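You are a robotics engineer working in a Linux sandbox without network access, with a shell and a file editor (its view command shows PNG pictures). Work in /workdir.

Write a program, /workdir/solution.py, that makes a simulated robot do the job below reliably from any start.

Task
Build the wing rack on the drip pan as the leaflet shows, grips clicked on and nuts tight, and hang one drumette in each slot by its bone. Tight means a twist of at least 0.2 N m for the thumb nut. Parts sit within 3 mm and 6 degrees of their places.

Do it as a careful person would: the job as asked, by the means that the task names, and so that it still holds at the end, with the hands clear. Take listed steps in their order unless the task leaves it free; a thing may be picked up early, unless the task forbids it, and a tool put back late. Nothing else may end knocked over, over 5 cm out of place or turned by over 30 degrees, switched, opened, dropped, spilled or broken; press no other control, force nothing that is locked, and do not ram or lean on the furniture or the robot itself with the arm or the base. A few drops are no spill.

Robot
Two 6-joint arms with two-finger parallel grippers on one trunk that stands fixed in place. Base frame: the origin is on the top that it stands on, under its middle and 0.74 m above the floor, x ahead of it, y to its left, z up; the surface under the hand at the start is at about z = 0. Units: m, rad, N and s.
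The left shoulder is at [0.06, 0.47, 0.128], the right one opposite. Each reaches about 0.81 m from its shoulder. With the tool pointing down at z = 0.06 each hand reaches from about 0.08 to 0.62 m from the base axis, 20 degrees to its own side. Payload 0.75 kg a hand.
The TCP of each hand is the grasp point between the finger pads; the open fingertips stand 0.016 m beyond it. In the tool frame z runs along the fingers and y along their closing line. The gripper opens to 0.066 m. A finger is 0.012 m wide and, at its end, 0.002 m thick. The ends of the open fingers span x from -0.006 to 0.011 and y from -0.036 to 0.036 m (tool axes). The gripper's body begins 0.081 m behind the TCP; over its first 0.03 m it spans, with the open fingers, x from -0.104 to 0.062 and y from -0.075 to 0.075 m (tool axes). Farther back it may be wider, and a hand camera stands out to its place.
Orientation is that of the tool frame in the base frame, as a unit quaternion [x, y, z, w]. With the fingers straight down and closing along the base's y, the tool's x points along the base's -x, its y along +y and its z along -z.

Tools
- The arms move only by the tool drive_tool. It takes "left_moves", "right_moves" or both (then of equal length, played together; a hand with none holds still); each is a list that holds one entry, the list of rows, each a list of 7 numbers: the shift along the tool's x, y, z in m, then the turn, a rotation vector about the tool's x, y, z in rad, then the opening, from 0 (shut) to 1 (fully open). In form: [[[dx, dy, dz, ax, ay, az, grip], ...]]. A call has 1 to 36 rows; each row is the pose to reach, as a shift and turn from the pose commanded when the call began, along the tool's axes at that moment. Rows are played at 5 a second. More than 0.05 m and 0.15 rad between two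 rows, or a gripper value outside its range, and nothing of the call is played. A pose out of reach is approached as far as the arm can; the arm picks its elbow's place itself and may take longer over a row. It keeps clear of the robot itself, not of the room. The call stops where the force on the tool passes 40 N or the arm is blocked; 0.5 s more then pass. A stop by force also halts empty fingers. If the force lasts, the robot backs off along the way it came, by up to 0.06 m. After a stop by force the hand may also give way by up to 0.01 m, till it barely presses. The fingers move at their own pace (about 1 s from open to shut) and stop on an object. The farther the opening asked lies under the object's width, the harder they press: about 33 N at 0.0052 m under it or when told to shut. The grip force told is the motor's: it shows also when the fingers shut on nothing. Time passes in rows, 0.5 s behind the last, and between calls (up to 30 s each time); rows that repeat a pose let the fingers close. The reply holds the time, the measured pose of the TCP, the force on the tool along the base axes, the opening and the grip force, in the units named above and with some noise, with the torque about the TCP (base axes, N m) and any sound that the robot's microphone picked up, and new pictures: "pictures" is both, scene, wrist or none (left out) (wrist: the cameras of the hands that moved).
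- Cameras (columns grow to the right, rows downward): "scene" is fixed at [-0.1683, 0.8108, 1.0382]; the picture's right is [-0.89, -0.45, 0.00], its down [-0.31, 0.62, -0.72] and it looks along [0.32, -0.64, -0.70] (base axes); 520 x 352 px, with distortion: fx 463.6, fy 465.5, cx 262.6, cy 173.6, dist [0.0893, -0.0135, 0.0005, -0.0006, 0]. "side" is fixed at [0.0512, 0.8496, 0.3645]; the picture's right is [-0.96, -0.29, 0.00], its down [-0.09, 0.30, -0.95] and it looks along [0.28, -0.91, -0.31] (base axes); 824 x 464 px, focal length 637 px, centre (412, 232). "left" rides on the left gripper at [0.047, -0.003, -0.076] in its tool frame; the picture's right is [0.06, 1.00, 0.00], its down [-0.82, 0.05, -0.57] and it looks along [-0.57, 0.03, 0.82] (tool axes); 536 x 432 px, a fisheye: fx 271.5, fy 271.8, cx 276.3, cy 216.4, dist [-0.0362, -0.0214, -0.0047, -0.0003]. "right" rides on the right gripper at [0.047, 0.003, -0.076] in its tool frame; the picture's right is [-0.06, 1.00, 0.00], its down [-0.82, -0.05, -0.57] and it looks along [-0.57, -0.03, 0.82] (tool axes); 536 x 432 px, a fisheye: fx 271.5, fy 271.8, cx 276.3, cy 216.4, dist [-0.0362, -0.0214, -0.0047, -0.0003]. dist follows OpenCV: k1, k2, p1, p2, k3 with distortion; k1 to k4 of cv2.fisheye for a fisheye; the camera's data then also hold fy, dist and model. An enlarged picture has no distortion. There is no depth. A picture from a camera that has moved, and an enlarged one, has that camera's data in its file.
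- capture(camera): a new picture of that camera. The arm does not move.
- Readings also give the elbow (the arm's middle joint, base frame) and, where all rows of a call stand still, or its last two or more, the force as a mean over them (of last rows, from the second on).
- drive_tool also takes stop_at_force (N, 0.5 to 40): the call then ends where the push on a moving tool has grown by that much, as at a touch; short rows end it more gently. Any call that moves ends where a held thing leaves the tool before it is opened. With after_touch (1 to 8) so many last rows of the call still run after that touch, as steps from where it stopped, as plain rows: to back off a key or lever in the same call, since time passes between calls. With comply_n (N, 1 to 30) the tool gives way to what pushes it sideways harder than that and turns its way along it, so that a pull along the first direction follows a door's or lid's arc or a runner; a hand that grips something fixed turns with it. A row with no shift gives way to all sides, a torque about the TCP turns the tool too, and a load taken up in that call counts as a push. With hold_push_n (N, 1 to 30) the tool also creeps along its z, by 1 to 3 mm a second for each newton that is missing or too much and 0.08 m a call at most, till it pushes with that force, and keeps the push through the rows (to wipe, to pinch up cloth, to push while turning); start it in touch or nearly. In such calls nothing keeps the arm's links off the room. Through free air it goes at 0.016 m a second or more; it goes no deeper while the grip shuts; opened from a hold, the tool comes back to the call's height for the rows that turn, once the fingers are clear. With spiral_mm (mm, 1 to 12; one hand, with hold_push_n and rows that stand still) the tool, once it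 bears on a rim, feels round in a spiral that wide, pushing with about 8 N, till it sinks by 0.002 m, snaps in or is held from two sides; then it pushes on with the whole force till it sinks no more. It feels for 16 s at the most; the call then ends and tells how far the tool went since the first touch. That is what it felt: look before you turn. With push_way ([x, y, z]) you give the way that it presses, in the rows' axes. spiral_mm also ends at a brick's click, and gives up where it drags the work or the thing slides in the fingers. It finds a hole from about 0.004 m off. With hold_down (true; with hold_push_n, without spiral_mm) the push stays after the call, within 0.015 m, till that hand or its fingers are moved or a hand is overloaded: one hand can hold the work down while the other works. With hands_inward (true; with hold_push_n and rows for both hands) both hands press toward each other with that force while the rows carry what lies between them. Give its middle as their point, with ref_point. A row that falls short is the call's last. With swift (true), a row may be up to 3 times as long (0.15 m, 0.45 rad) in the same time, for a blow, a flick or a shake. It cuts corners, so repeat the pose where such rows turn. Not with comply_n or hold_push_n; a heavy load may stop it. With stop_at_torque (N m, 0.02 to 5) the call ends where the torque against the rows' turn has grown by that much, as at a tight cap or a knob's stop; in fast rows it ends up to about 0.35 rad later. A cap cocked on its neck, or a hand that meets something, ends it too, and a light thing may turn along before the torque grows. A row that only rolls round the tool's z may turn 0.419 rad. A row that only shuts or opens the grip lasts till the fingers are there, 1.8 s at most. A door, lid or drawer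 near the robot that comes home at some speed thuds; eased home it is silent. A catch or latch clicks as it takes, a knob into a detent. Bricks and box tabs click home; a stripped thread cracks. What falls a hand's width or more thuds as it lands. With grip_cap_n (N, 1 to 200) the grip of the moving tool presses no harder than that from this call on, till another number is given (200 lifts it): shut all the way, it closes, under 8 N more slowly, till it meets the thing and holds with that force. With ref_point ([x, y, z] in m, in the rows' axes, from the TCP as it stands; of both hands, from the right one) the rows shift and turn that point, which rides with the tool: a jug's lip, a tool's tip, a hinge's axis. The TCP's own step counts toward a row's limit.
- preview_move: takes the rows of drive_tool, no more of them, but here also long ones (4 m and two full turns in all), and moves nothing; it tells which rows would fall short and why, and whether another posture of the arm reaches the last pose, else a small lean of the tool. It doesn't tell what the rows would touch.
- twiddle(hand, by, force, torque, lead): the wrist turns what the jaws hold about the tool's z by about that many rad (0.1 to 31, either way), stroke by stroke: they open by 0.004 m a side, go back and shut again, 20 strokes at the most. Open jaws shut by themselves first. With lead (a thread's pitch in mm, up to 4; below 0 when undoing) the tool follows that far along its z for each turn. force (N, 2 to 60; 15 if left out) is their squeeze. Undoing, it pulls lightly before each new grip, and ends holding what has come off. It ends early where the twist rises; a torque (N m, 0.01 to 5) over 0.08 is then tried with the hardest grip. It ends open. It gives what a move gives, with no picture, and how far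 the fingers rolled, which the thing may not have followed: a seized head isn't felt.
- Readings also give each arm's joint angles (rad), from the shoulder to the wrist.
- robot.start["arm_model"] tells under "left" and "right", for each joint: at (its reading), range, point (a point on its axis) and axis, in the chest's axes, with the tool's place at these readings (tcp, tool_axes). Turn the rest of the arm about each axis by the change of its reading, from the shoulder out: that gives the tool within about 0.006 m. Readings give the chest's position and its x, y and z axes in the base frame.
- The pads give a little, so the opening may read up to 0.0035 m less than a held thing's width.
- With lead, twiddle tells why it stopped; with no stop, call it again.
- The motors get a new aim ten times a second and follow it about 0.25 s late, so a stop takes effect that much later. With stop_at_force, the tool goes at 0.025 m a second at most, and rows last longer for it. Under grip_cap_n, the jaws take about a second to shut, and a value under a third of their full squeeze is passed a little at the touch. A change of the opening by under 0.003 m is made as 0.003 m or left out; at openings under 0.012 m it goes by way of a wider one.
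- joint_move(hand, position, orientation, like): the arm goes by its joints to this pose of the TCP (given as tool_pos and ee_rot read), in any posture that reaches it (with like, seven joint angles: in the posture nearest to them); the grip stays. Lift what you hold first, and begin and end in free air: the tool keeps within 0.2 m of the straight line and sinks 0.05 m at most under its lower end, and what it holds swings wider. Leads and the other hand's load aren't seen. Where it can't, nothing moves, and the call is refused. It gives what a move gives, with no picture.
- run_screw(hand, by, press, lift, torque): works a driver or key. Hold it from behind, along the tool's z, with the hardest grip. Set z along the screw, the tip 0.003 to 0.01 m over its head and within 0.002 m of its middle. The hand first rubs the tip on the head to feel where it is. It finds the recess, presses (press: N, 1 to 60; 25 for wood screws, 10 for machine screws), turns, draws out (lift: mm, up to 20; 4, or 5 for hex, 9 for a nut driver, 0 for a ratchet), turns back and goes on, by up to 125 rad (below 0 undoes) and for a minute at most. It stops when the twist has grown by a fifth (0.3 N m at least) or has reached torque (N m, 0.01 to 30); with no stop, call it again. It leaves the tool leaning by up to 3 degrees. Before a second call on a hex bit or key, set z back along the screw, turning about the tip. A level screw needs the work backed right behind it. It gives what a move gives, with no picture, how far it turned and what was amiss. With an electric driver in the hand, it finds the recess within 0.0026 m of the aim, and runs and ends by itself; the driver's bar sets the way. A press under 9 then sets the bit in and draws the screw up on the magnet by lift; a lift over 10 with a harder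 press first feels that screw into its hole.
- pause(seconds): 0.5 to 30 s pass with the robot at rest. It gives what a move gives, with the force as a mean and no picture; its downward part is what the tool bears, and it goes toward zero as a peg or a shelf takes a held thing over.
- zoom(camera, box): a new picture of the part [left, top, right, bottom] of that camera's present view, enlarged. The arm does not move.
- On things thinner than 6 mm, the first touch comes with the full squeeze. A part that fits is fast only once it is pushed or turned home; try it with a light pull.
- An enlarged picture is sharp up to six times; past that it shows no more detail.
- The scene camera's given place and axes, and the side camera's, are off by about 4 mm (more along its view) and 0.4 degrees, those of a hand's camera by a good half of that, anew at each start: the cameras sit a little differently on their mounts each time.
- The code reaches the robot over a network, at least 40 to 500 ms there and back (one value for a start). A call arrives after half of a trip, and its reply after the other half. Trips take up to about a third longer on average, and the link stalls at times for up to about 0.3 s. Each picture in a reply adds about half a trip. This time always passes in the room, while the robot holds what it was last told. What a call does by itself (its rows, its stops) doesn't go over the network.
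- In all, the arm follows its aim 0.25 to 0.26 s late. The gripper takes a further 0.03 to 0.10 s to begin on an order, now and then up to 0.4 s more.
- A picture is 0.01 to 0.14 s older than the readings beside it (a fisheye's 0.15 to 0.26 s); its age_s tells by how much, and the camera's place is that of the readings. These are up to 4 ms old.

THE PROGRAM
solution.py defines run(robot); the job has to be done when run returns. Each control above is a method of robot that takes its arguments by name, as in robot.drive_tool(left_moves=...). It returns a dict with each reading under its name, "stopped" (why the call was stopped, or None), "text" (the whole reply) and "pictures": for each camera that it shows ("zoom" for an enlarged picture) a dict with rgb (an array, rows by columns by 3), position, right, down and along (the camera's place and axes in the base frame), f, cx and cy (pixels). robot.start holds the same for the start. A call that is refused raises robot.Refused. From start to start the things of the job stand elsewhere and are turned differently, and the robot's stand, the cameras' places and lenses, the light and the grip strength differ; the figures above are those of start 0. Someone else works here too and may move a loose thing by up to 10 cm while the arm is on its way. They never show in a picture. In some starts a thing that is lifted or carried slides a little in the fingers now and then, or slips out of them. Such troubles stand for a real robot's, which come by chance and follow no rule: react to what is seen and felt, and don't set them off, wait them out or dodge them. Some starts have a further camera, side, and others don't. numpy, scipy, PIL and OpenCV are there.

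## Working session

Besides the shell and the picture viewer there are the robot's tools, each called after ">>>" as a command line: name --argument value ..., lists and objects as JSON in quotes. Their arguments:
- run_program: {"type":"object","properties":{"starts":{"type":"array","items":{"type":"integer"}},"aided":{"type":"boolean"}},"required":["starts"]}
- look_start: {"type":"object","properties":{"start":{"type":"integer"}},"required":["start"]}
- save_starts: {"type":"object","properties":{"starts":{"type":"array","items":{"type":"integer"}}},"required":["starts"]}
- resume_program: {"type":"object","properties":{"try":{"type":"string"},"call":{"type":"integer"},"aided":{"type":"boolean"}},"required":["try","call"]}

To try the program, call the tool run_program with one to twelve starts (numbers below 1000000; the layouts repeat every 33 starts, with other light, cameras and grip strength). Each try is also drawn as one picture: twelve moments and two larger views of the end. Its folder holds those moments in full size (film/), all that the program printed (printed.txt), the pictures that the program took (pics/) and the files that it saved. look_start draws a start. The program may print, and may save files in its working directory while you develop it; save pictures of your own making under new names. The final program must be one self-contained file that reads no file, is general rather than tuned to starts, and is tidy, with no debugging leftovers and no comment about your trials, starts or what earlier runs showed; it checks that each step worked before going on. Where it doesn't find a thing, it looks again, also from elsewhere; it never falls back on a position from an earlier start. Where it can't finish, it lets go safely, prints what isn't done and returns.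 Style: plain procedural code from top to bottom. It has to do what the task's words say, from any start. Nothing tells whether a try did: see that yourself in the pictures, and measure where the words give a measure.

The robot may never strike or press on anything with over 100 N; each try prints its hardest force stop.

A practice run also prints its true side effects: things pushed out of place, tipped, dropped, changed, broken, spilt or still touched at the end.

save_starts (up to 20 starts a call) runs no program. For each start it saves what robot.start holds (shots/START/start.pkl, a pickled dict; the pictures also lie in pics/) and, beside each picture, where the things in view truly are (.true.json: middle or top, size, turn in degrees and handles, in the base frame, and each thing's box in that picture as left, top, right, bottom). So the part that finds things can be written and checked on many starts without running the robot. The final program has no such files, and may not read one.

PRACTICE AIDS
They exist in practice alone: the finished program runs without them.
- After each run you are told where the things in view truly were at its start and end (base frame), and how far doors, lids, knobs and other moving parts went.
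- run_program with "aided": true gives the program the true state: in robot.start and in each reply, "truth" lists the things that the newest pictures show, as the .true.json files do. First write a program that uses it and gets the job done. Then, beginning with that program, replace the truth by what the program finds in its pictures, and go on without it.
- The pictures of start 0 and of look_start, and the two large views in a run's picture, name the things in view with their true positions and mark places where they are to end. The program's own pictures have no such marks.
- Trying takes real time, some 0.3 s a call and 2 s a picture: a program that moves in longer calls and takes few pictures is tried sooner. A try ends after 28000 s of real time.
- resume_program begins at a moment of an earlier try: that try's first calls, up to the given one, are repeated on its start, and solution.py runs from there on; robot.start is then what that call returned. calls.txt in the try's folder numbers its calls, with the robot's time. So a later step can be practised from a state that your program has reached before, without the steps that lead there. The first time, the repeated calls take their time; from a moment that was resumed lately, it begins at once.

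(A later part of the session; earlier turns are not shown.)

```bash
cd /workdir && wc -l src/*.py && cat src/10_base.py src/20_shapes.py
```

```text
  282 src/10_base.py
  206 src/20_shapes.py
  235 src/30_vision.py
  242 src/40_motion.py
   23 src/45_setup.py
  283 src/50_find.py
  268 src/60_handle.py
  191 src/70_job.py
   14 src/80_main.py
   99 src/90_dev.py
 1843 total
from functools import lru_cache

import cv2
import numpy as np
from scipy.spatial import ConvexHull
from scipy.spatial.transform import Rotation

MM = 0.001
DEG = np.pi / 180
UP = np.array([0.0, 0.0, 1.0])
HANDS = ("left", "right")
RANDOM = np.random.default_rng(0)

LINK = {}     # the robot and its latest readings
ARM = {}      # per hand: joint model, calibration, what it was told last
BELIEF = {}   # all estimated poses and offsets, with their joint covariance
THINGS = []   # the estimates that stand for things on the table
FIXTURES = []  # (pose, shape) of what never moves


# ---------------------------------------------------------------- geometry

def unit(v):
    v = np.asarray(v, float)
    return v / (np.linalg.norm(v, axis=-1, keepdims=True) + 1e-12)


def norm(v):
    return float(np.linalg.norm(v))


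def skew(v):
    return np.array([[0, -v[2], v[1]], [v[2], 0, -v[0]], [-v[1], v[0], 0.0]])


def turn(vector):
    return cv2.Rodrigues(np.asarray(vector, float))[0]


def turn_vector(rot):
    return Rotation.from_matrix(rot).as_rotvec()


def spin(angle):
    return turn([0, 0, angle])


def wrap(angle, period=2 * np.pi):
    return (angle + period / 2) % period - period / 2


def ramp(value, zero, one):
    return np.clip((value - zero) / (one - zero), 0, 1)


def bearing(v):
    return float(np.arctan2(v[1], v[0]))


def flat(v):
    return np.array([v[0], v[1], 0.0])


def turn_onto(a, b):
    """The rotation vector of the shortest turn from direction a to direction b."""
    axis = np.cross(a, b)
    return unit(axis) * np.arctan2(norm(axis), np.dot(a, b))


def orthonormal(rot):
    u, _, vt = np.linalg.svd(rot)
    return u @ vt


def compose(a, b):
    return a[0] + a[1] @ b[0], a[1] @ b[1]


def inverse(a):
    return -a[1].T @ a[0], a[1].T


def pointing_down(yaw, pitch=0.0):
    """Tool axes. At yaw 0 the camera side faces -x; a positive pitch swings the fingers away from it."""
    return spin(yaw) @ np.diag([-1.0, 1.0, -1.0]) @ turn([0, -pitch, 0])


def yaw_and_lean(rot):
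    lean = turn_onto(-UP, rot[:, 2])
    return bearing(-(turn(-lean) @ rot)[:, 0]), lean


# ---------------------------------------------------------------- kinematics

JOINTS = [0, 1, 3, 4, 5, 6]
WRIST_TO_TCP = 0.2
UPPER_ARM, FOREARM, WRIST_REACH = 0.306, 0.3, 0.599
ELBOW_ROOM = 0.07   # how far outward of its shoulder an elbow may swing: a wall may stand there


def forward(hand, q):
    """Tool position and axes, and each joint's axis and a point on it."""
    model = ARM[hand]["model"]
    rot, shift, axes, points = np.eye(3), np.zeros(3), [], []
    for axis, point, change in zip(model["axis"], model["point"], q - model["at"]):
        axes.append(rot @ axis)
        points.append(rot @ point + shift)
        step = turn(axis * change)
        shift = shift + rot @ (point - step @ point)
        rot = rot @ step
    return rot @ model["tcp"] + shift, rot @ model["rot"], np.array(axes), np.array(points)


def jacobian(axes, points, about):
    return np.vstack([np.cross(axes, about - points).T, axes.T])


def solve_joints(hand, pose, q):
    for _ in range(40):
        pos, rot, axes, points = forward(hand, q)
        error = np.r_[pose[0] - pos, turn_vector(pose[1] @ rot.T)]
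        if np.abs(error).max() < 2e-6:
            break
        jac = jacobian(axes, points, pos)
        step = np.linalg.solve(jac.T @ jac + 1e-6 * np.eye(6), jac.T @ error)
        q = q + step * min(1.0, 0.3 / (np.abs(step).max() + 1e-12))
    return q


def read_pose(hand):
    reading = LINK["reading"]
    return np.array(reading[hand + "_tool_pos"]), Rotation.from_quat(reading[hand + "_ee_rot"]).as_matrix()


def read_joints(hand):
    return solve_joints(hand, read_pose(hand), np.array(LINK["reading"][hand + "_joint angles"])[JOINTS])


def opening(hand):
    return LINK["reading"][hand + "_grip_width"]


def tool_pose(hand):
    """Where the tool truly is, by the readings and the calibration."""
    return forward(hand, read_joints(hand) + ARM[hand]["offsets"]["value"])[:2]


def other(hand):
    return HANDS[hand == "left"]


def side_of(hand):
    return 1 if hand == "left" else -1


def shoulder(hand):
    return ARM[hand]["model"]["point"][1]


def wrist_of(hand, pose):
    return pose[0] - WRIST_TO_TCP * pose[1][:, 2] - shoulder(hand)


def reach_limits(hand, wrist):
    """The least and greatest level distance from the shoulder for a wrist at this height and bearing."""
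    back = min(ELBOW_ROOM / max(-side_of(hand) * unit(flat(wrist))[1], 1e-6), 0.16)
    least = np.sqrt(max(FOREARM ** 2 - (wrist[2] - np.sqrt(UPPER_ARM ** 2 - back ** 2)) ** 2, 0)) - back
    return max(least, 0.125), np.sqrt(max(WRIST_REACH ** 2 - wrist[2] ** 2, 0.02))


def spare_reach(hand, pose):
    wrist = wrist_of(hand, pose)
    least, greatest = reach_limits(hand, wrist)
    return min(norm(wrist[:2]) - least, greatest - norm(wrist[:2]))


def within_reach(hand, pose):
    """The pose, shifted toward or away from the shoulder if the arm needs that."""
    wrist = wrist_of(hand, pose)
    return pose[0] - flat(wrist) + np.clip(norm(wrist[:2]), *reach_limits(hand, wrist)) * unit(flat(wrist)), pose[1]


def roll_of(hand, pose):
    """About how far the wrist has to roll for this pose."""
    return wrap(yaw_and_lean(pose[1])[0] - bearing(wrist_of(hand, pose)))


# ---------------------------------------------------------------- cameras

def camera_pose(picture):
    axes = np.column_stack([picture["right"], picture["down"], picture["along"]])
    return np.array(picture["position"], float), orthonormal(axes)


def to_pixels(lens, points):
    """Points in the camera's axes to pixels."""
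    x, y, z = points[..., 0], points[..., 1], points[..., 2]
    if lens.get("model") == "fisheye":
        radius = np.hypot(x, y) + 1e-9
        angle = np.minimum(np.arctan2(radius, z), 1.35)
        k, square = lens["dist"], angle * angle
        scale = angle * (1 + square * (k[0] + square * (k[1] + square * (k[2] + square * k[3])))) / radius
    else:
        scale = 1 / np.maximum(z, 1e-4)
    return np.stack([lens["f"] * x * scale + lens["cx"], lens.get("fy", lens["f"]) * y * scale + lens["cy"]], -1)


def to_rays(lens, pixels):
    pixels = np.asarray(pixels, float)
    a = (pixels[..., 0] - lens["cx"]) / lens["f"]
    b = (pixels[..., 1] - lens["cy"]) / lens.get("fy", lens["f"])
    if lens.get("model") != "fisheye":
        return unit(np.stack([a, b, np.ones_like(a)], -1))
    bent, k = np.hypot(a, b) + 1e-9, lens["dist"]
    angle = bent
    for _ in range(10):
        square = np.minimum(angle, 1.35) ** 2
        angle = bent / (1 + square * (k[0] + square * (k[1] + square * (k[2] + square * k[3]))))
    return np.stack([a / bent * np.sin(angle), b / bent * np.sin(angle), np.cos(angle)], -1)


# ---------------------------------------------------------------- what is believed

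def new_estimate(sigma, **fields):
    size, count = len(BELIEF["cov"]), len(sigma)
    BELIEF["cov"] = np.pad(BELIEF["cov"], (0, count))
    estimate = dict(fields, index=np.arange(size, size + count))
    BELIEF["estimates"].append(estimate)
    forget(estimate, sigma)
    return estimate


def forget(estimate, sigma):
    """Cut an estimate loose from all others and give it this uncertainty."""
    index, cov = estimate["index"], BELIEF["cov"]
    cov[index, :] = cov[:, index] = 0
    cov[index, index] = np.square(sigma)


def loosen(estimate, sigma):
    index = estimate["index"]
    BELIEF["cov"][index, index] += np.square(sigma)


def doubt(estimate):
    return np.sqrt(np.diag(BELIEF["cov"])[estimate["index"]])


def nudged(value, step):
    if isinstance(value, tuple):
        return value[0] + step[:3], turn(step[3:]) @ value[1]
    return value + step


def spread(xy, z=0.2, yaw=0.0, lean=0.1):
    """Standard deviations of a pose, given in mm and degrees."""
    x, y = np.broadcast_to(xy, 2)
    return np.array([x * MM, y * MM, z * MM, lean * DEG, lean * DEG, max(yaw, 0.01) * DEG])


def new_thing(name, shape):
    THINGS.append(new_estimate(spread(1), name=name, shape=shape, value=None, hand=None, seat=None))
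    return THINGS[-1]


def set_thing(thing, pose, sigma, hand=None):
    """Say where a thing is: in the base frame or, with hand, in that tool's frame."""
    thing["value"], thing["hand"] = (np.array(pose[0], float), pose[1]), hand
    forget(thing, sigma)


def pose_of(thing):
    return compose(tool_pose(thing["hand"]), thing["value"]) if thing["hand"] else thing["value"]


def spot_on(thing, x=0.0, y=0.0, z=0.0):
    pos, rot = pose_of(thing)
    return pos + rot @ [x, y, z]


def heading(thing):
    return bearing(pose_of(thing)[1][:, 0])
# ---------------------------------------------------------------- shapes of the parts
# A shape is a table of edge points and a list of convex solids. Sizes are written in mm.
# Each edge point lies between two faces, its side and its cap; its cue tells how the colour
# changes from the cap outward.

POINT, ALONG, SIDE, CAP, CUE = (slice(k, k + 3) for k in range(0, 15, 3))
RADIUS, KIND, FINE = 15, 16, 17
SHARP, SMOOTH, MARKED = 0, 1, 2   # cue only as an outline; shows only as an outline; cue from any side
ANY, DARKER, BRIGHTER = (0, 0, 0), (-0.4, -0.4, -0.2), (0.4, 0.4, 0.2)
WARMER, GREENER, LESS_RED = (1.6, 0, -1.0), (0, 0.8, 0.2), (-1.0, 1.0, 0)


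def edge_points(points, side, cap, cue=ANY, radius=0.0, kind=SHARP, fine=False):
    side, cap = (unit(np.broadcast_to(normal, np.shape(points))) for normal in (side, cap))
    rest = np.tile([*cue, radius * MM, kind, fine], (len(points), 1))
    return np.hstack([(points - radius * (side + cap)) * MM, unit(np.cross(cap, side)), side, cap, rest])


def line(a, b, side, cap, step, **style):
    a, b = np.array(a, float), np.array(b, float)
    count = max(1, round(norm(b - a) / step))
    return edge_points(a + (np.arange(count)[:, None] + 0.5) / count * (b - a), side, cap, **style)


def outward_and_up(pair, outward):
    return pair[0] * outward + pair[1] * UP


def loop(corners, z, step, side=(1, 0), cap=(0, 1), closed=True, **style):
    """A level polygon, counterclockwise; side and cap are given as (outward, upward)."""
    corners = np.c_[corners, np.full(len(corners), z)]
    pairs = list(zip(corners, np.roll(corners, -1, 0)))[:None if closed else -1]
    return np.vstack([line(a, b, *(outward_and_up(face, unit(np.cross(b - a, UP))) for face in (side, cap)),
                           step, **style) for a, b in pairs])


def circle(r, z, count, side=(1, 0), cap=(0, 1), **style):
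    angles = (np.arange(count) + 0.5) / count * 2 * np.pi
    outward = np.c_[np.cos(angles), np.sin(angles), np.zeros(count)]
    return edge_points(r * outward + z * UP, outward_and_up(side, outward), outward_and_up(cap, outward), **style)


def rectangle(x, y, corner=0.0):
    signs = ((1, -1), (1, 1), (-1, 1), (-1, -1))
    arcs = np.linspace(-np.pi / 2, 0, 5 if corner else 1)
    return [(sx * (x - corner) + corner * np.cos(a + k * np.pi / 2), sy * (y - corner) + corner * np.sin(a + k * np.pi / 2))
            for k, (sx, sy) in enumerate(signs) for a in arcs]


def prism(corners, *heights):
    return np.array([(x, y, z) for x, y in corners for z in heights], float)


def lathe(profile, count=32):
    angles = np.arange(count) / count * 2 * np.pi
    return np.array([(r * np.cos(a), r * np.sin(a), z) for r, z in profile for a in angles])


def body_edges(points, step, sharp=True, **style):
    """The edges of the convex body round these points."""
    hull, rows = ConvexHull(points), []
    for face, others in enumerate(hull.neighbors):
        for other in others[others > face]:
            side, cap = hull.equations[face, :3], hull.equations[other, :3]
            if side @ cap < 0.99999:
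                a, b = points[np.intersect1d(hull.simplices[face], hull.simplices[other])]
                rows.append(line(a, b, side, cap, step, kind=SHARP if sharp and side @ cap < 0.5 else SMOOTH, **style))
    return np.vstack(rows)


def shifted(edges, shift=(0, 0, 0), angle=0.0):
    edges = edges.copy()
    edges[:, :12] = (edges[:, :12].reshape(-1, 4, 3) @ spin(angle).T).reshape(-1, 12)
    edges[:, POINT] += np.array(shift) * MM
    return edges


def both_ends(edges):
    edges = np.vstack(edges)
    return np.vstack([edges, shifted(edges, angle=np.pi)])


def make_shape(edges, bodies=()):
    """bulk holds a few points all over the shape, for judging clearances."""
    edges = np.vstack(edges)
    bodies = [np.array(body) * MM for body in bodies]
    solids = [np.unique(ConvexHull(body).equations.round(7), axis=0) for body in bodies]
    balls = [(body.mean(0), np.linalg.norm(body - body.mean(0), axis=1).max() + MM) for body in bodies]
    points = np.vstack(bodies + [edges[:, POINT]])
    bulk = points[np.unique((points / (5 * MM)).round(), axis=0, return_index=True)[1]]
    return dict(edges=edges, solids=solids, balls=balls, bulk=bulk, size=np.linalg.norm(bulk, axis=1).max())


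def square(half):
    return rectangle(half, half)


def box(x, y, z):
    return np.array([(a, b, c) for a in x for b in y for c in z], float)


SOCKET_X, SOCKET_TOP, RIB_Y, RIB_TOP, TAB_TOP, RING_TOP, PAN_FLOOR = 136.0, 38.0, 98.0, 26.5, 15.6, 12.3, 4.0
GRIP_HEIGHT, CUP_HEIGHT, SHOULDER, STUD_TOP, NUT_HEIGHT = 18.7, 28.0, 106.0, 124.0, 15.5
PLATE_TOP, HANDLE_TOP, SLOT_PITCH, SLOT_END, SLOT_SEAT, PLATE_EDGE = 4.0, 20.0, 42.0, 24.0, 29.7, 51.0
KNOB_FOOT, KNOB_TOP = 67.5, 84.0
INWARD, SLOPE_IN, UNDERSIDE = (-1, 0), (-1, 1), (0, -1)


def pan_shape():
    hole = dict(cue=DARKER, kind=MARKED, fine=True)
    socket = np.vstack([loop(square(12.45), SOCKET_TOP, 3), loop(square(9.86), SOCKET_TOP, 3, SLOPE_IN, fine=True),
                        loop(square(8.3), SOCKET_TOP - 2.4, 3, INWARD, SLOPE_IN, **hole)])
    tab = loop([(36, 88), (36, 108), (-36, 108), (-36, 88)], TAB_TOP, 4, closed=False, cue=WARMER, radius=0.5, kind=SMOOTH)
    rib = np.vstack([loop(rectangle(24, 1), RIB_TOP, 4, (1, 1), fine=True),
                     loop(rectangle(24, 2), RIB_TOP - 1.5, 4, (1, 0), (1, 1), **hole)])
    edges = [loop(rectangle(154.6, 84.5, 14), 19.7, 6, cue=WARMER, radius=1, kind=SMOOTH),
             both_ends([shifted(socket, (SOCKET_X, 0, 0)), tab, shifted(rib, (0, RIB_Y, 0))]),
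             circle(28.1, RING_TOP, 40, cue=DARKER, kind=MARKED), circle(25, RING_TOP, 40, SLOPE_IN, fine=True),
             circle(23.5, RING_TOP - 1.5, 40, INWARD, SLOPE_IN, **hole)]
    bodies = [prism(square(12.45), 0, SOCKET_TOP - 3) + (SOCKET_X, 0, 0), box((-35, 35), (84, 107), (12, TAB_TOP - 0.5))]
    return make_shape(edges, [body * (side, side, 1) for body in bodies for side in (1, -1)])


def grip_shape():
    body = prism(rectangle(30.9, 9.15), 0, 13.5)
    cap, style = rectangle(33, 9.05, 3.2), dict(cue=LESS_RED, radius=3, kind=SMOOTH)
    return make_shape([loop(cap, GRIP_HEIGHT, 2, **style), loop(cap, 12.2, 2, cap=UNDERSIDE, **style),
                       body_edges(body, 2, cue=LESS_RED)],
                      [prism(rectangle(32, 8.1), 13, GRIP_HEIGHT - 1), body])


def cup_shape():
    wall = lathe([(22.5, 0), (22.5, CUP_HEIGHT)], 48)
    sides = body_edges(wall, 3)
    return make_shape([circle(22.5, CUP_HEIGHT, 60), circle(19.55, CUP_HEIGHT, 60, INWARD),
                       circle(22.5, 0, 60, cap=UNDERSIDE), sides[sides[:, KIND] == SMOOTH]], [wall])


def post_shape():
    shaft, stud = prism(square(8), 0, SHOULDER), lathe([(3, SHOULDER + 1), (3, STUD_TOP - 1), (2.1, STUD_TOP)], 16)
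    corner = line([8, 8, 2], [8, 8, SHOULDER - 2], [1, 0, 0], [0, 1, 0], 3, radius=0.3, kind=SMOOTH)
    return make_shape([loop(square(8), SHOULDER, 1.5), loop(square(8), 0, 1.5, cap=UNDERSIDE),
                       body_edges(stud, 1.5, sharp=False), circle(2.1, STUD_TOP, 16, (1, 1), fine=True)]
                      + [shifted(corner, angle=k * np.pi / 2) for k in range(4)], [shaft, stud])


def nut_shape():
    return make_shape([circle(13.1, NUT_HEIGHT, 48, cue=BRIGHTER), circle(13.1, 4, 48, cap=UNDERSIDE, cue=BRIGHTER),
                       circle(3.1, NUT_HEIGHT, 20, INWARD, cue=DARKER, kind=MARKED, fine=True)],
                      [lathe([(10, 0), (13.1, 4), (13.1, NUT_HEIGHT)], 16)])


def plate_shape():
    end, edge, mouth = 149, PLATE_EDGE, PLATE_EDGE - 7
    corners, teeth = [(end, SLOT_END), (end, mouth), (end - 5, edge)], [end]
    for x in (2.5 - np.arange(6)) * SLOT_PITCH:
        corners += [(x + 10.9, edge), (x + 5.9, mouth), (x + 5.9, SLOT_END),
                    (x - 5.9, SLOT_END), (x - 5.9, mouth), (x - 10.9, edge)]
        teeth += [x + 5.9, x - 5.9]
    corners += [(5 - end, edge), (-end, mouth), (-end, -SLOT_END)]
    hole = shifted(circle(4, PLATE_TOP, 20, INWARD, cue=DARKER, kind=MARKED), (SOCKET_X, 0, 0))
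    bodies = [prism(rectangle(59.3, 2.4), 0, HANDLE_TOP), prism(rectangle(end, SLOT_END), 0, PLATE_TOP - 1)]
    bodies += [box(pair, (2 - edge, edge - 2), (0, PLATE_TOP - 1)) for pair in np.reshape(teeth + [-end], (-1, 2))]
    return make_shape([both_ends([loop(corners, PLATE_TOP, 4, closed=False), hole]),
                       loop(rectangle(59.3, 2.4), HANDLE_TOP, 3.3)], bodies)


def drumette_shape():
    meat = lathe([(10, 0), (15, 5), (17.7, 12), (18, 22), (15.8, 32), (11, 41), (5, 48)], 20)
    neck = lathe([(4.3, 48), (4.3, KNOB_FOOT)], 16)
    knob = lathe([(4.5, KNOB_FOOT), (7.6, 70.3), (9.2, 73.8), (9.2, 77.7), (7.6, 81.2), (4.5, KNOB_TOP)], 20)
    return make_shape([body_edges(meat, 5, sharp=False, cue=GREENER), body_edges(neck, 2.5, sharp=False),
                       body_edges(knob, 1.5, sharp=False)], [meat, neck, knob])


def leaflet_shape():
    """The leaflet on its stand: its outline, its darkest drawing, and the walls behind and beside it."""
    face = np.vstack([loop(rectangle(152.5, 211), 0, 12, cue=DARKER),
                      shifted(loop(rectangle(27.5, 49.5, 4), 0, 4, cue=BRIGHTER, kind=MARKED), (-107, -98.5, 0))])
    face = shifted(face, (152.5, 0, 0))
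    face[:, :12] = (face[:, :12].reshape(-1, 4, 3) @ turn([0, -60 * DEG, 0]).T).reshape(-1, 12)
    stand = np.array([(x, y, z) for x, z in ((0, -3), (153, 262), (200, 262), (200, -3)) for y in (-211, 211)], float)
    return make_shape([shifted(face, (0, 0, 3))], [stand, box((200, 300), (-800, 800), (0, 700)), box((-700, 300), (-790, -690), (0, 700))])


def plain_shape(*bodies):
    """Something that only stands in the way."""
    return make_shape([body_edges(body, 12) for body in bodies], bodies)


@lru_cache(maxsize=None)
def fingers_shape(width):
    """Both fingers in the tool frame, at an opening in whole mm."""
    sections = ((16, (-2.1, 8), 1.5), (-38, (-19, 19), 25), (-60, (-27, 24), 32), (-81, (-22, 26), 36))
    finger = np.vstack([box(xs, (0, thickness), [z]) for z, xs, thickness in sections])
    knuckle = box((0, 26), (5, 30), (-46, -81))
    return plain_shape(*((body + (0, width / 2, 0)) * (1, side, 1) for body in (finger, knuckle) for side in (1, -1)))


HAND_BODY = plain_shape(box((-32, 26), (-76, 76), (-74, -110)), box((-105, -25), (-25, 25), (-90, -150)),
                        box((20, 63), (-9, 9), (-65, -98)), lathe([(30, -110), (46, -140), (46, -230)], 8))
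SHAPES = dict(pan=pan_shape(), grip=grip_shape(), cup=cup_shape(), post=post_shape(), plate=plate_shape(),
              nut=nut_shape(), drumette=drumette_shape(), leaflet=leaflet_shape(),
              board=plain_shape(box((-234, 66), (-54, 54), (-8, 0)), *(prism(square(13), 0, 20) + (x, 0, 0) for x in (-44, 44))),
              rest=plain_shape(box((-150, 150), (-54, 54), (-20, -1))))
PAN_BULK = plain_shape(box((-155, 155), (-85, 85), (0, 20)), box((-36, 36), (-108, 108), (12, 33)))
```

```bash
cd /workdir && cat src/30_vision.py src/40_motion.py src/45_setup.py
```

```text
# ---------------------------------------------------------------- fitting shapes to pictures

SHAKE = spread(0.3, 0.4, 0.08, 0.12)   # what the calibrated arm model misses from one pose to the next


def make_view(hand, picture):
    """A picture with what is needed to compare it with the beliefs."""
    arm = ARM[hand]
    joints = {h: read_joints(h) for h in HANDS}
    joints[hand] = solve_joints(hand, compose(camera_pose(picture), inverse(arm["given_mount"])), joints[hand])
    lens = {key: picture[key] for key in arm["lens"] if key in picture}
    image = cv2.GaussianBlur(picture["rgb"].astype(np.float32), (0, 0), 0.7)
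    return dict(hand=hand, lens=lens, image=image, joints=joints, opening={h: opening(h) for h in HANDS})


def twists_of(pos, rot):
    """How small changes of a pose, given along the axes rot, move things in the base frame."""
    return np.block([[rot, skew(pos) @ rot], [np.zeros((3, 3)), rot]])


def locate(estimate, view, hand):
    """An estimate's pose when the view was taken, and a list of (estimate, twists) that move it."""
    if not hand:
        return estimate["value"], [(estimate, twists_of(estimate["value"][0], np.eye(3)))]
    offsets = ARM[hand]["offsets"]
    pos, rot, axes, points = forward(hand, view["joints"][hand] + offsets["value"])
    moves = [(offsets, jacobian(axes, points, np.zeros(3)))]
    if hand == view["hand"] and "shake" in view:
        moves.append((view["shake"], twists_of(pos, np.eye(3))))
        pos, rot = nudged((pos, rot), view["shake"]["value"])
    pose = compose((pos, rot), estimate["value"])
    return pose, moves + [(estimate, twists_of(pose[0], rot))]


def eye(view):
    return locate(ARM[view["hand"]]["mount"], view, view["hand"])[0]


def project(view, points, camera=None):
    pos, rot = camera or eye(view)
    return to_pixels(view["lens"], (points - pos) @ rot)


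def solids_of(thing, pose, shape):
    """A shape's solids in the base frame, as (thing, planes, middle, radius)."""
    found = []
    for planes, (middle, radius) in zip(shape["solids"], shape["balls"]):
        normals = planes[:, :3] @ pose[1].T
        found.append((thing, np.c_[normals, planes[:, 3] - normals @ pose[0]], pose[0] + pose[1] @ middle, radius))
    return found


def blockers(view):
    """The convex solids that may hide something in this view."""
    placed = [(thing, locate(thing, view, thing["hand"])[0], thing["shape"]) for thing in THINGS if thing["value"] is not None]
    for hand in HANDS:
        pose = forward(hand, view["joints"][hand] + ARM[hand]["offsets"]["value"])[:2]
        placed.append((None, pose, fingers_shape(round(view["opening"][hand] / MM))))
        if hand != view["hand"]:
            placed.append((None, pose, HAND_BODY))
    return [solid for one in placed + [(None, *fixture) for fixture in FIXTURES] for solid in solids_of(*one)]


def hidden(points, camera, solids, owner=None):
    result = np.zeros(len(points), bool)
    if not solids:
        return result
    middles, radii = np.array([solid[2] for solid in solids]) - camera, np.array([solid[3] for solid in solids])
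    near = (middles ** 2).sum(1) - (unit(points - camera) @ middles.T).clip(0) ** 2 < radii ** 2
    for k in np.flatnonzero(near.any(0)):
        (thing, planes), some = solids[k][:2], points[near[:, k]]
        outside = some @ planes[:, :3].T + planes[:, 3] + (0.5 * MM if owner and thing is owner else -0.7 * MM)
        rate = (camera - some) @ planes[:, :3].T
        at = -outside / np.where(np.abs(rate) < 1e-12, 1e-12, rate)
        enter = np.where(rate < 0, at, 0).max(1).clip(0, None)
        leave = np.where(rate >= 0, at, 1).min(1).clip(None, 1)
        result[near[:, k]] |= enter < leave
    return result


def in_picture(view, pixels, margin=4):
    height, width = view["image"].shape[:2]
    inside = ((pixels > margin) & (pixels < [width - 1 - margin, height - 1 - margin])).all(-1)
    if view["lens"].get("model") == "fisheye":
        inside &= np.hypot(pixels[..., 0] - view["lens"]["cx"], pixels[..., 1] - view["lens"]["cy"]) < 255
    return inside


def expected_edges(view, thing, solids):
    """The edge points of a thing that should show: its own coordinates, pixels, normals and colour cues."""
    edges = thing["shape"]["edges"]
    pos, rot = locate(thing, view, thing["hand"])[0]
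    camera = eye(view)
    sight = unit((camera[0] - pos) @ rot - edges[:, POINT])
    side, cap = (sight * edges[:, SIDE]).sum(1), (sight * edges[:, CAP]).sum(1)
    outline = side * cap < 0
    shows = np.where(edges[:, KIND] == SMOOTH, outline, np.maximum(side, cap) > 0.05)
    if view["lens"]["f"] < 400:
        shows &= edges[:, FINE] == 0
    edges, outline = edges[shows], outline[shows]
    outward = unit(np.cross(edges[:, ALONG], sight[shows])) * np.sign(cap[shows])[:, None]
    own = edges[:, POINT] + edges[:, [RADIUS]] * outward
    points = own @ rot.T + pos
    pixels = project(view, points, camera)
    along = project(view, points + 1e-4 * edges[:, ALONG] @ rot.T, camera) - pixels
    normals = unit(along[:, ::-1] * [-1, 1])
    away = project(view, points + 1e-4 * outward @ rot.T, camera) - pixels
    normals *= np.sign((away * normals).sum(1))[:, None]
    keep = in_picture(view, pixels) & (np.abs((sight[shows] * edges[:, ALONG]).sum(1)) < 0.97)
    keep[keep] = ~hidden(points[keep], camera[0], solids, thing)
    cues = edges[:, CUE] * (outline | (edges[:, KIND] == MARKED))[:, None]
    return own[keep], pixels[keep], normals[keep], cues[keep]


def sample(image, pixels):
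    pixels = pixels.astype(np.float32)
    return cv2.remap(image, pixels[..., 0], pixels[..., 1], cv2.INTER_LINEAR, borderMode=cv2.BORDER_REPLICATE)


def edge_peaks(view, pixels, normals, cues, span):
    """Strength and exact place of the edges found along each normal, within span pixels."""
    steps = np.arange(-span - 2, span + 3)
    line = pixels[:, None] + steps[None, :, None] * normals[:, None]
    along = (normals[:, ::-1] * [-1, 1])[:, None]
    profile = sum(sample(view["image"], line + k * along) for k in (-2.6, -1.3, 0, 1.3, 2.6)) / 5
    window = np.ones((1, 9), np.uint8)
    level = cv2.dilate(profile, window) + cv2.erode(profile, window) + 24
    slope = (profile[:, 2:] - profile[:, :-2]) / level[:, 1:-1]
    score = np.where(cues.any(1)[:, None], (slope * cues[:, None]).sum(2), np.sqrt((slope ** 2).mean(2)))
    before, here, after = score[:, :-2], score[:, 1:-1], score[:, 2:]
    strength = np.where((here >= before) & (here > after) & (here > 0.012), here / (np.abs(here) + 0.04), 0)
    return strength, steps[2:-2] + np.clip(0.5 * (before - after) / (before - 2 * here + after - 1e-9), -0.5, 0.5)


def best_shift(slopes, strength, centre, weight):
    """Annealed random search for the step, in standard deviations, that lays most points on edges."""
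    count, size = strength.shape
    _, gains, ways = np.linalg.svd(slopes / np.sqrt(count), full_matrices=False)
    used = max(1, min(10, int((gains > 0.4).sum())))
    gains, ways = gains[:used], ways[:used]
    moves, centre = (ways @ slopes.T).astype(np.float32), ways @ centre
    tries = centre + RANDOM.standard_normal((2400, used))
    tries[0] = 0
    width = max(1.0, norm(gains) / 3)
    for width in list(np.geomspace(width, 0.9, int(np.log(width / 0.9) * 4) + 3)) + [0.9]:
        table = np.zeros(strength.shape, np.float32)
        for k in range(-int(2.5 * width), int(2.5 * width) + 1):
            table = np.maximum(table, np.roll(strength, k, 1) * np.float32(np.exp(-0.5 * (k / width) ** 2)))
        table[:, [0, -1]] = 0
        at = np.clip((tries.astype(np.float32) @ moves + size / 2).astype(np.int32), 0, size - 1)
        score = table.ravel()[at + np.arange(count) * size] @ weight - 0.5 * ((tries - centre) ** 2).sum(1)
        best = tries[np.argsort(-score)[:70]]
        scatter = RANDOM.standard_normal((70 * 13, used)) / np.sqrt(4 + used * (gains / width) ** 2)
        tries = np.vstack([best, np.repeat(best, 13, 0) + scatter * RANDOM.uniform(0.3, 1.5, (70 * 13, 1))])
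    return best[0] @ ways


def compare(views, things, solids, columns):
    """For each view and thing: the expected edges, and how far each moves with every estimated number."""
    found = []
    for view, blocking in zip(views, solids):
        camera, camera_moves = locate(ARM[view["hand"]]["mount"], view, view["hand"])
        for number, thing in enumerate(things):
            own, pixels, normals, cues = expected_edges(view, thing, blocking)
            if not len(own):
                continue
            (pos, rot), moves = locate(thing, view, thing["hand"])
            points = own @ rot.T + pos
            rate = np.stack([((project(view, points + 1e-5 * axis, camera) - pixels) * normals).sum(1) * 1e5
                             for axis in np.eye(3)], 1)
            twists = np.zeros((6, len(BELIEF["cov"])))
            for sign, movers in ((1, moves), (-1, camera_moves)):
                for estimate, twist in movers:
                    twists[:, estimate["index"]] += sign * twist
            slopes = np.c_[rate, np.cross(points, rate)] @ twists[:, columns]
            found.append(dict(view=view, number=number, pixels=pixels, normals=normals, cues=cues, slopes=slopes))
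    return found


def fit(views, things, need=None):
    """Fit things to views. Returns each one's share of edges found; the beliefs change only if all have their need."""
    kept = len(BELIEF["estimates"]), len(BELIEF["cov"])
    shakes = {}
    for view in views:
        key = view["hand"], tuple(view["joints"][view["hand"]].round(3))
        view["shake"] = shakes[key] = shakes.get(key) or new_estimate(SHAKE, value=np.zeros(6))
    hands = sorted({view["hand"] for view in views} | {thing["hand"] for thing in things if thing["hand"]})
    active = list(things) + list(shakes.values()) + [ARM[hand][part] for hand in hands for part in ("offsets", "mount")]
    columns = np.concatenate([estimate["index"] for estimate in active])
    before = [estimate["value"] for estimate in active]
    root = np.linalg.cholesky(BELIEF["cov"][np.ix_(columns, columns)])
    shift, information = np.zeros(len(columns)), np.eye(len(columns))
    shares, counts = np.zeros(len(things)), np.zeros(len(things))
    for width in (None, None, 2.0, 1.3, 1.0):
        if width != 1.3:
            solids = [blockers(view) for view in views]
        found = compare(views, things, solids, columns)
        if not found:
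            break
        slopes = np.vstack([item["slopes"] for item in found]) @ root
        number = np.concatenate([np.full(len(item["pixels"]), item["number"]) for item in found])
        reach = np.percentile(np.linalg.norm(slopes, axis=1), 80)
        span = 5 if width else int(np.clip(3 * reach, 6, 70))
        peaks = [edge_peaks(item["view"], item["pixels"], item["normals"], item["cues"], span) for item in found]
        strength, place = (np.vstack(part) for part in zip(*peaks))
        counts = np.bincount(number, minlength=len(things))
        if width is None:
            weight = np.minimum(0.4, 50 / counts[number]).astype(np.float32)
            shift = shift + best_shift(slopes, strength, -shift, weight)
        else:
            step, rows = np.zeros(len(columns)), np.arange(len(slopes))
            for _ in range(3):
                near = strength * np.exp(-0.5 * ((place - (slopes @ step)[:, None]) / width) ** 2)
                pick = near.argmax(1)
                weight = near[rows, pick] * np.minimum(2.0, 150 / counts[number])
                information = np.eye(len(columns)) + slopes.T @ (slopes * weight[:, None])
                step = np.linalg.solve(information, slopes.T @ (weight * place[rows, pick]) - shift)
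            shift = shift + step
            shares = np.bincount(number, near[rows, pick], len(things)) / np.maximum(counts, 25)
        steps = np.split(root @ shift, np.cumsum([len(estimate["index"]) for estimate in active]))
        for estimate, value, step in zip(active, before, steps):
            estimate["value"] = nudged(value, step)
    for estimate, value in zip(active, before):
        estimate["value"] = value
    if need is not None and (shares >= need).all():
        gain = np.linalg.solve(root, BELIEF["cov"][columns]).T
        for estimate in BELIEF["estimates"]:
            if estimate["value"] is not None:
                estimate["value"] = nudged(estimate["value"], gain[estimate["index"]] @ shift)
        BELIEF["cov"] = BELIEF["cov"] - gain @ (np.eye(len(columns)) - np.linalg.inv(information)) @ gain.T
    for view in views:
        del view["shake"]
    del BELIEF["estimates"][kept[0]:]
    BELIEF["cov"] = BELIEF["cov"][:kept[1], :kept[1]].copy()
    return shares
# ---------------------------------------------------------------- moving an arm
# Poses are true poses. Each is turned into the command that makes the soft, sticky joints stop there.

STIFFNESS = np.array([43.0, 265, 227, 10, 37, 10.4])           # N m per rad
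SAG = np.array([0, 3.0, 3.0, 15, 12, 0]) * 1e-3                # rad per N m of the arm's own weight
PLAY = np.array([3.2, 10.5, 6.5, 1.2, 1.2, 5.0]) * 1e-3         # rad lost to friction
FULL_OPENING = 0.066


class Trouble(Exception):
    """A step did not work; it may be tried again."""


class Lost(Trouble):
    """A thing, given as the argument, is not where it was believed to be."""


def call(control, **arguments):
    reply = getattr(LINK["robot"], control)(**arguments)
    if "left_tool_pos" in reply:
        LINK["reading"] = reply
    LINK["heard"] = LINK.get("heard", "") + str(reply.get("heard") or "")
    return reply


def held_by(hand):
    return next((thing for thing in THINGS if thing["hand"] == hand), None)


def aim_of(hand):
    """The true pose that the hand was last sent to."""
    return forward(hand, ARM[hand]["joints"] + ARM[hand]["offsets"]["value"])[:2]


def raised(pose, height):
    return pose[0] + height * UP, pose[1]


def command_for(hand, push=None):
    """The pose to command for the wanted joint angles, pushing with this force."""
    arm = ARM[hand]
    push = arm["push"] if push is None else push
    pos, rot, axes, points = forward(hand, arm["joints"] + arm["offsets"]["value"])
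    wrist = pos - WRIST_TO_TCP * rot[:, 2]
    weights = ((1, 7.8, 0.3 * points[1] + 0.7 * points[2]), (2, 7.2, 0.37 * points[2] + 0.63 * wrist),
               (4, 7.0, wrist + 0.09 * rot[:, 2]))
    torque = sum(weight * jacobian(axes, points, at)[2] * (np.arange(6) <= last) for last, weight, at in weights)
    extra = SAG * torque + PLAY * arm["way"] + arm["bias"] + push @ jacobian(axes, points, pos)[:3] / STIFFNESS
    return forward(hand, arm["joints"] + extra)[:2]


def take_stock(hand):
    """After a call that ended on its own: go on from where the hand is."""
    arm = ARM[hand]
    arm.update(joints=read_joints(hand), command=read_pose(hand), way=np.zeros(6), bias=np.zeros(6),
               push=np.zeros(3), in_step=False)


def get_in_step(hand):
    """Give the command anew in the base frame, since rows only tell changes. The hand must be free."""
    if not ARM[hand]["in_step"]:
        pos, rot = command_for(hand)
        call("joint_move", hand=hand, position=pos.tolist(), orientation=Rotation.from_matrix(rot).as_quat().tolist())
        ARM[hand].update(command=(pos, rot), in_step=True)


def play(hand, commands, **options):
    arm, rows, last = ARM[hand], [], ARM[hand]["command"]
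    for pos, rot in commands:
        shift, twist = pos - last[0], turn_vector(rot @ last[1].T)
        count = int(max(norm(shift) / 0.049, norm(twist) / 0.148)) + 1
        rows += [nudged(last, np.r_[shift, twist] * (k + 1) / count) for k in range(count)]
        last = pos, rot
    for first in range(0, len(rows), 36):
        steps = [compose(inverse(arm["command"]), pose) for pose in rows[first:first + 36]]
        moves = [[*shift.tolist(), *turn_vector(twist).tolist(), arm["grip"]] for shift, twist in steps]
        reply = call("drive_tool", **{hand + "_moves": [moves]}, **options)
        arm["command"] = rows[first:first + 36][-1]
        if reply["stopped"]:
            take_stock(hand)
            raise Trouble(f"the {hand} hand was stopped: {reply['stopped']}")
    return reply


def follow(hand, poses, rest=0, **options):
    arm, commands = ARM[hand], []
    for pose in poses:
        joints = solve_joints(hand, pose, arm["joints"] + arm["offsets"]["value"]) - arm["offsets"]["value"]
        arm["way"] = np.clip(arm["way"] + (joints - arm["joints"]) / 0.002, -1, 1)
        arm["joints"] = joints
        commands.append(command_for(hand))
    return play(hand, commands + commands[-1:] * rest, **options)


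def between(hand, start, end, step, ease=False):
    """Poses on the straight way, turning the way round that the wrist can."""
    (yaw, lean), (end_yaw, end_lean) = yaw_and_lean(start[1]), yaw_and_lean(end[1])
    swing = wrap((end_yaw - roll_of(hand, end)) - (yaw - roll_of(hand, start)))
    change = roll_of(hand, end) - roll_of(hand, start) + swing
    angle = np.hypot(change, norm(end_lean - lean))
    count = int(max(norm(end[0] - start[0]) / step, angle / min(0.14, 8 * step))) + 1
    shares = list(np.arange(1, count + 1) / count)
    if ease:
        shares[-1:] = 1 - np.array([0.45, 0.15, 0]) / count
    return [within_reach(hand, (start[0] + share * (end[0] - start[0]),
                                turn(lean + share * (end_lean - lean)) @ pointing_down(yaw + share * change)))
            for share in shares]


def move(hand, pose, step=0.012, rest=0):
    return follow(hand, between(hand, aim_of(hand), pose, step, ease=step > 0.005), rest)


def settle(hand, tolerance=1.2 * MM, height=3 * MM, tip=None, roll=0.009):
    """Correct until the tip (a point in the tool frame) is this near its aim.

    The heavy joints stick, so the last millimetres sideways are made up with the wrist.
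    """
    arm, tip = ARM[hand], np.zeros(3) if tip is None else tip
    for attempt in range(8):
        joints = read_joints(hand)
        pos, rot, axes, points = forward(hand, joints + arm["offsets"]["value"])
        rates, error = jacobian(axes, points, pos + rot @ tip)[:3], arm["joints"] - joints
        miss = rates @ error
        stretch = jacobian(axes, points, pos - WRIST_TO_TCP * rot[:, 2])[:2, 1:3] @ error[1:3]
        heavy = abs(miss[2]) > height or norm(stretch) > 3 * MM
        step = error * [abs(error[0]) > 0.004, heavy, heavy, 0, 0, abs(error[5]) > roll]
        if abs(miss[2]) < height and norm(miss[:2]) < tolerance and (attempt > 2 or not step.any()):
            break
        arm["way"] = np.where(np.abs(step) > 0.002, np.sign(step), arm["way"])
        step *= 0.8
        step[3:5] = np.linalg.lstsq(rates[:2, 3:5], (miss - rates @ step)[:2], rcond=0.05)[0]
        step[3:5] *= 0.6 + 0.4 * ramp(norm(step[3:5]), 0.005, 0.015)
        arm["bias"] = np.clip(arm["bias"] + step, -0.025, 0.025)
        play(hand, [command_for(hand)] * 2)
    return miss


def press(hand, force):
    """Build up a downward push from where the hand is aimed, or take it back."""
    start, end = ARM[hand]["push"], -force * UP
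    ARM[hand]["push"], rows = end, int(norm(end - start) / 4) + 1
    if norm(end - start):
        play(hand, [command_for(hand, start + min(row / rows, 1) * (end - start)) for row in range(1, rows + 2)])


def set_grip(hand, width, **options):
    ARM[hand]["grip"] = float(np.clip(width / FULL_OPENING, 0, 1))
    return play(hand, [ARM[hand]["command"]], **options)


# ---------------------------------------------------------------- keeping clear

def gap_to(points, shape):
    return min((points @ planes[:, :3].T + planes[:, 3]).max(1).min() for planes in shape["solids"])


def surroundings(hand, ignore=(), alone=False):
    """What this hand may run into, as (pose, shape)."""
    found = [(pose_of(thing), thing["shape"]) for thing in THINGS
             if thing["value"] is not None and thing["hand"] != hand and not any(thing is one for one in ignore)]
    return found + FIXTURES + [(tool_pose(other(hand)), shape) for shape in (HAND_BODY, fingers_shape(66)) if not alone]


def least_gap(parts, things, enough=0.03):
    """The least gap between two lists of (pose, shape)."""
    least = enough
    for (pos, rot), shape in parts:
        points = shape["bulk"] @ rot.T + pos
        low, high = points.min(0) - least, points.max(0) + least
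        for (at, axes), solid in things:
            if norm(np.clip(at, low, high) - at) < solid["size"]:
                near = solid["bulk"] @ axes.T + at
                if (near.min(0) < high).all() and (near.max(0) > low).all():
                    least = min(least, gap_to((near - pos) @ rot, shape), gap_to((points - at) @ axes, solid))
    return least


def clearance(pose, width, things, load=None, enough=0.03):
    """The least gap between the hand at this pose, with its load (pose in the hand, shape), and the things."""
    parts = [(pose, HAND_BODY)] + ([] if width is None else [(pose, fingers_shape(round(width / MM)))])
    return least_gap(parts + ([(compose(pose, load[0]), load[1])] if load else []), things, enough)


def can_reach(hand, pose, spare=0.0):
    return spare_reach(hand, pose) >= spare and abs(roll_of(hand, pose)) < 160 * DEG


def travel(hand, goal, rest=2):
    """Go to a pose in free air, as high over the things as need be."""
    arm, thing = ARM[hand], held_by(hand)
    start, goal, things = aim_of(hand), within_reach(hand, goal), surroundings(hand)
    load, width = thing and (thing["value"], thing["shape"]), opening(hand)
    hang = -((thing["shape"]["bulk"] @ thing["value"][1].T + thing["value"][0]) @ start[1].T)[:, 2].min() if thing else 0.02
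    lowest = max(hang, 0.02) + (0.11 if norm(flat(goal[0] - start[0])) > 0.08 else 0)
    step, routes = 0.025 if thing else 0.04, []
    ends = [clearance(pose, width, things, load) for pose in (start, goal)]
    for height in lowest + np.arange(0, 0.25, 0.03):
        over = [within_reach(hand, raised(pose, max(0, height - pose[0][2]))) for pose in (start, goal)]
        stops = [start] + [pose for pose, end in zip(over, (start, goal)) if pose[0][2] > end[0][2] + MM] + [goal]
        legs = list(zip(stops, stops[1:]))
        short = max(min(0.025, *(gap + 0.25 * norm(pose[0] - end[0]) for gap, end in zip(ends, (start, goal))))
                    - clearance(pose, width, things, load) for a, b in legs for pose in between(hand, a, b, 0.03))
        routes.append((short, height, legs))
        if short < 4 * MM:
            break
    legs = min(routes, key=lambda route: route[0] + 0.02 * route[1])[2]
    arm["bias"] = np.zeros(6)
    follow(hand, [pose for a, b in legs for pose in between(hand, a, b, step, ease=True)], rest)
    get_in_step(hand)


def park(hand):
    """Rest the hand beside its own shoulder, out of the other's way."""
    place = np.array([0.3, 0.45 * side_of(hand), 0.27])
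    if norm(aim_of(hand)[0] - place) > 0.05:
        travel(hand, (place, pointing_down(0)), rest=0)


# ---------------------------------------------------------------- taking pictures

def viewpoint(hand, point, yaw, distance, pitch, off):
    """The tool pose whose camera sees the point so far off the fingers' direction."""
    rot = pointing_down(yaw, pitch)
    camera = point - distance * rot @ [-np.sin(off), 0, np.cos(off)]
    return camera - rot @ ARM[hand]["mount"]["value"][0], rot


def wide_view(hand):
    return make_view(hand, call("capture", camera=hand)["pictures"][hand])


def close_view(hand, points, margin=12):
    """An enlarged picture of these points, or the whole one if they spread too far."""
    arm = ARM[hand]
    pos, rot = compose(tool_pose(hand), arm["mount"]["value"])
    pixels = to_pixels(arm["lens"], (np.array(points) - pos) @ rot)
    middle, half = (pixels.max(0) + pixels.min(0)) / 2, np.maximum(np.ptp(pixels, axis=0) / 2 + margin, 36)
    corners = np.clip([middle - half, middle + half], 0, arm["size"])
    if half.max() > 150 or np.ptp(corners, axis=0).min() < 30:
        return wide_view(hand)
    return make_view(hand, call("zoom", camera=hand, box=corners.astype(int).ravel().tolist())["pictures"]["zoom"])
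def set_up(robot):
    start = robot.start
    LINK.update(robot=robot, reading=start)
    BELIEF.update(cov=np.zeros((0, 0)), estimates=[])
    THINGS.clear()
    chest, level = np.array(start["chest position"]), np.eye(3)
    for hand in HANDS:
        given, picture = start["arm_model"][hand], start["pictures"][hand]
        model = dict(at=np.array(given["at"])[JOINTS], axis=unit(np.array(given["axis"])[JOINTS]),
                     point=np.array(given["point"])[JOINTS] + chest, tcp=np.array(given["tcp"]) + chest,
                     rot=orthonormal(np.array(given["tool_axes"]).T), range=np.array(given["range"])[JOINTS].T)
        mount = compose(inverse(read_pose(hand)), camera_pose(picture))
        ARM[hand] = dict(model=model, given_mount=mount, grip=1.0, table=[], size=picture["rgb"].shape[1::-1],
                         lens={key: picture[key] for key in ("f", "fy", "cx", "cy", "dist", "model")},
                         offsets=new_estimate([0.02, 0.015, 0.02, 0.035, 0.04, 0.035], value=np.zeros(6)),
                         mount=new_estimate(spread(2.5, 2.5, 0.3, 0.3), value=mount))
        take_stock(hand)
    for name, count in dict(pan=1, leaflet=1, grip=2, cup=1, post=2, plate=1, nut=2, drumette=12).items():
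        for _ in range(count):
            new_thing(name, SHAPES[name])
    pole = plain_shape(lathe([(50, 0), (50, 45), (24, 110)], 12), lathe([(24, 0), (24, 700)], 12))
    base = plain_shape(lathe([(110, 0), (110, 20), (65, 80), (65, 170)], 12))
    FIXTURES[:] = [((np.zeros(3), level), pole)] + [((flat(shoulder(hand)), level), base) for hand in HANDS]
```

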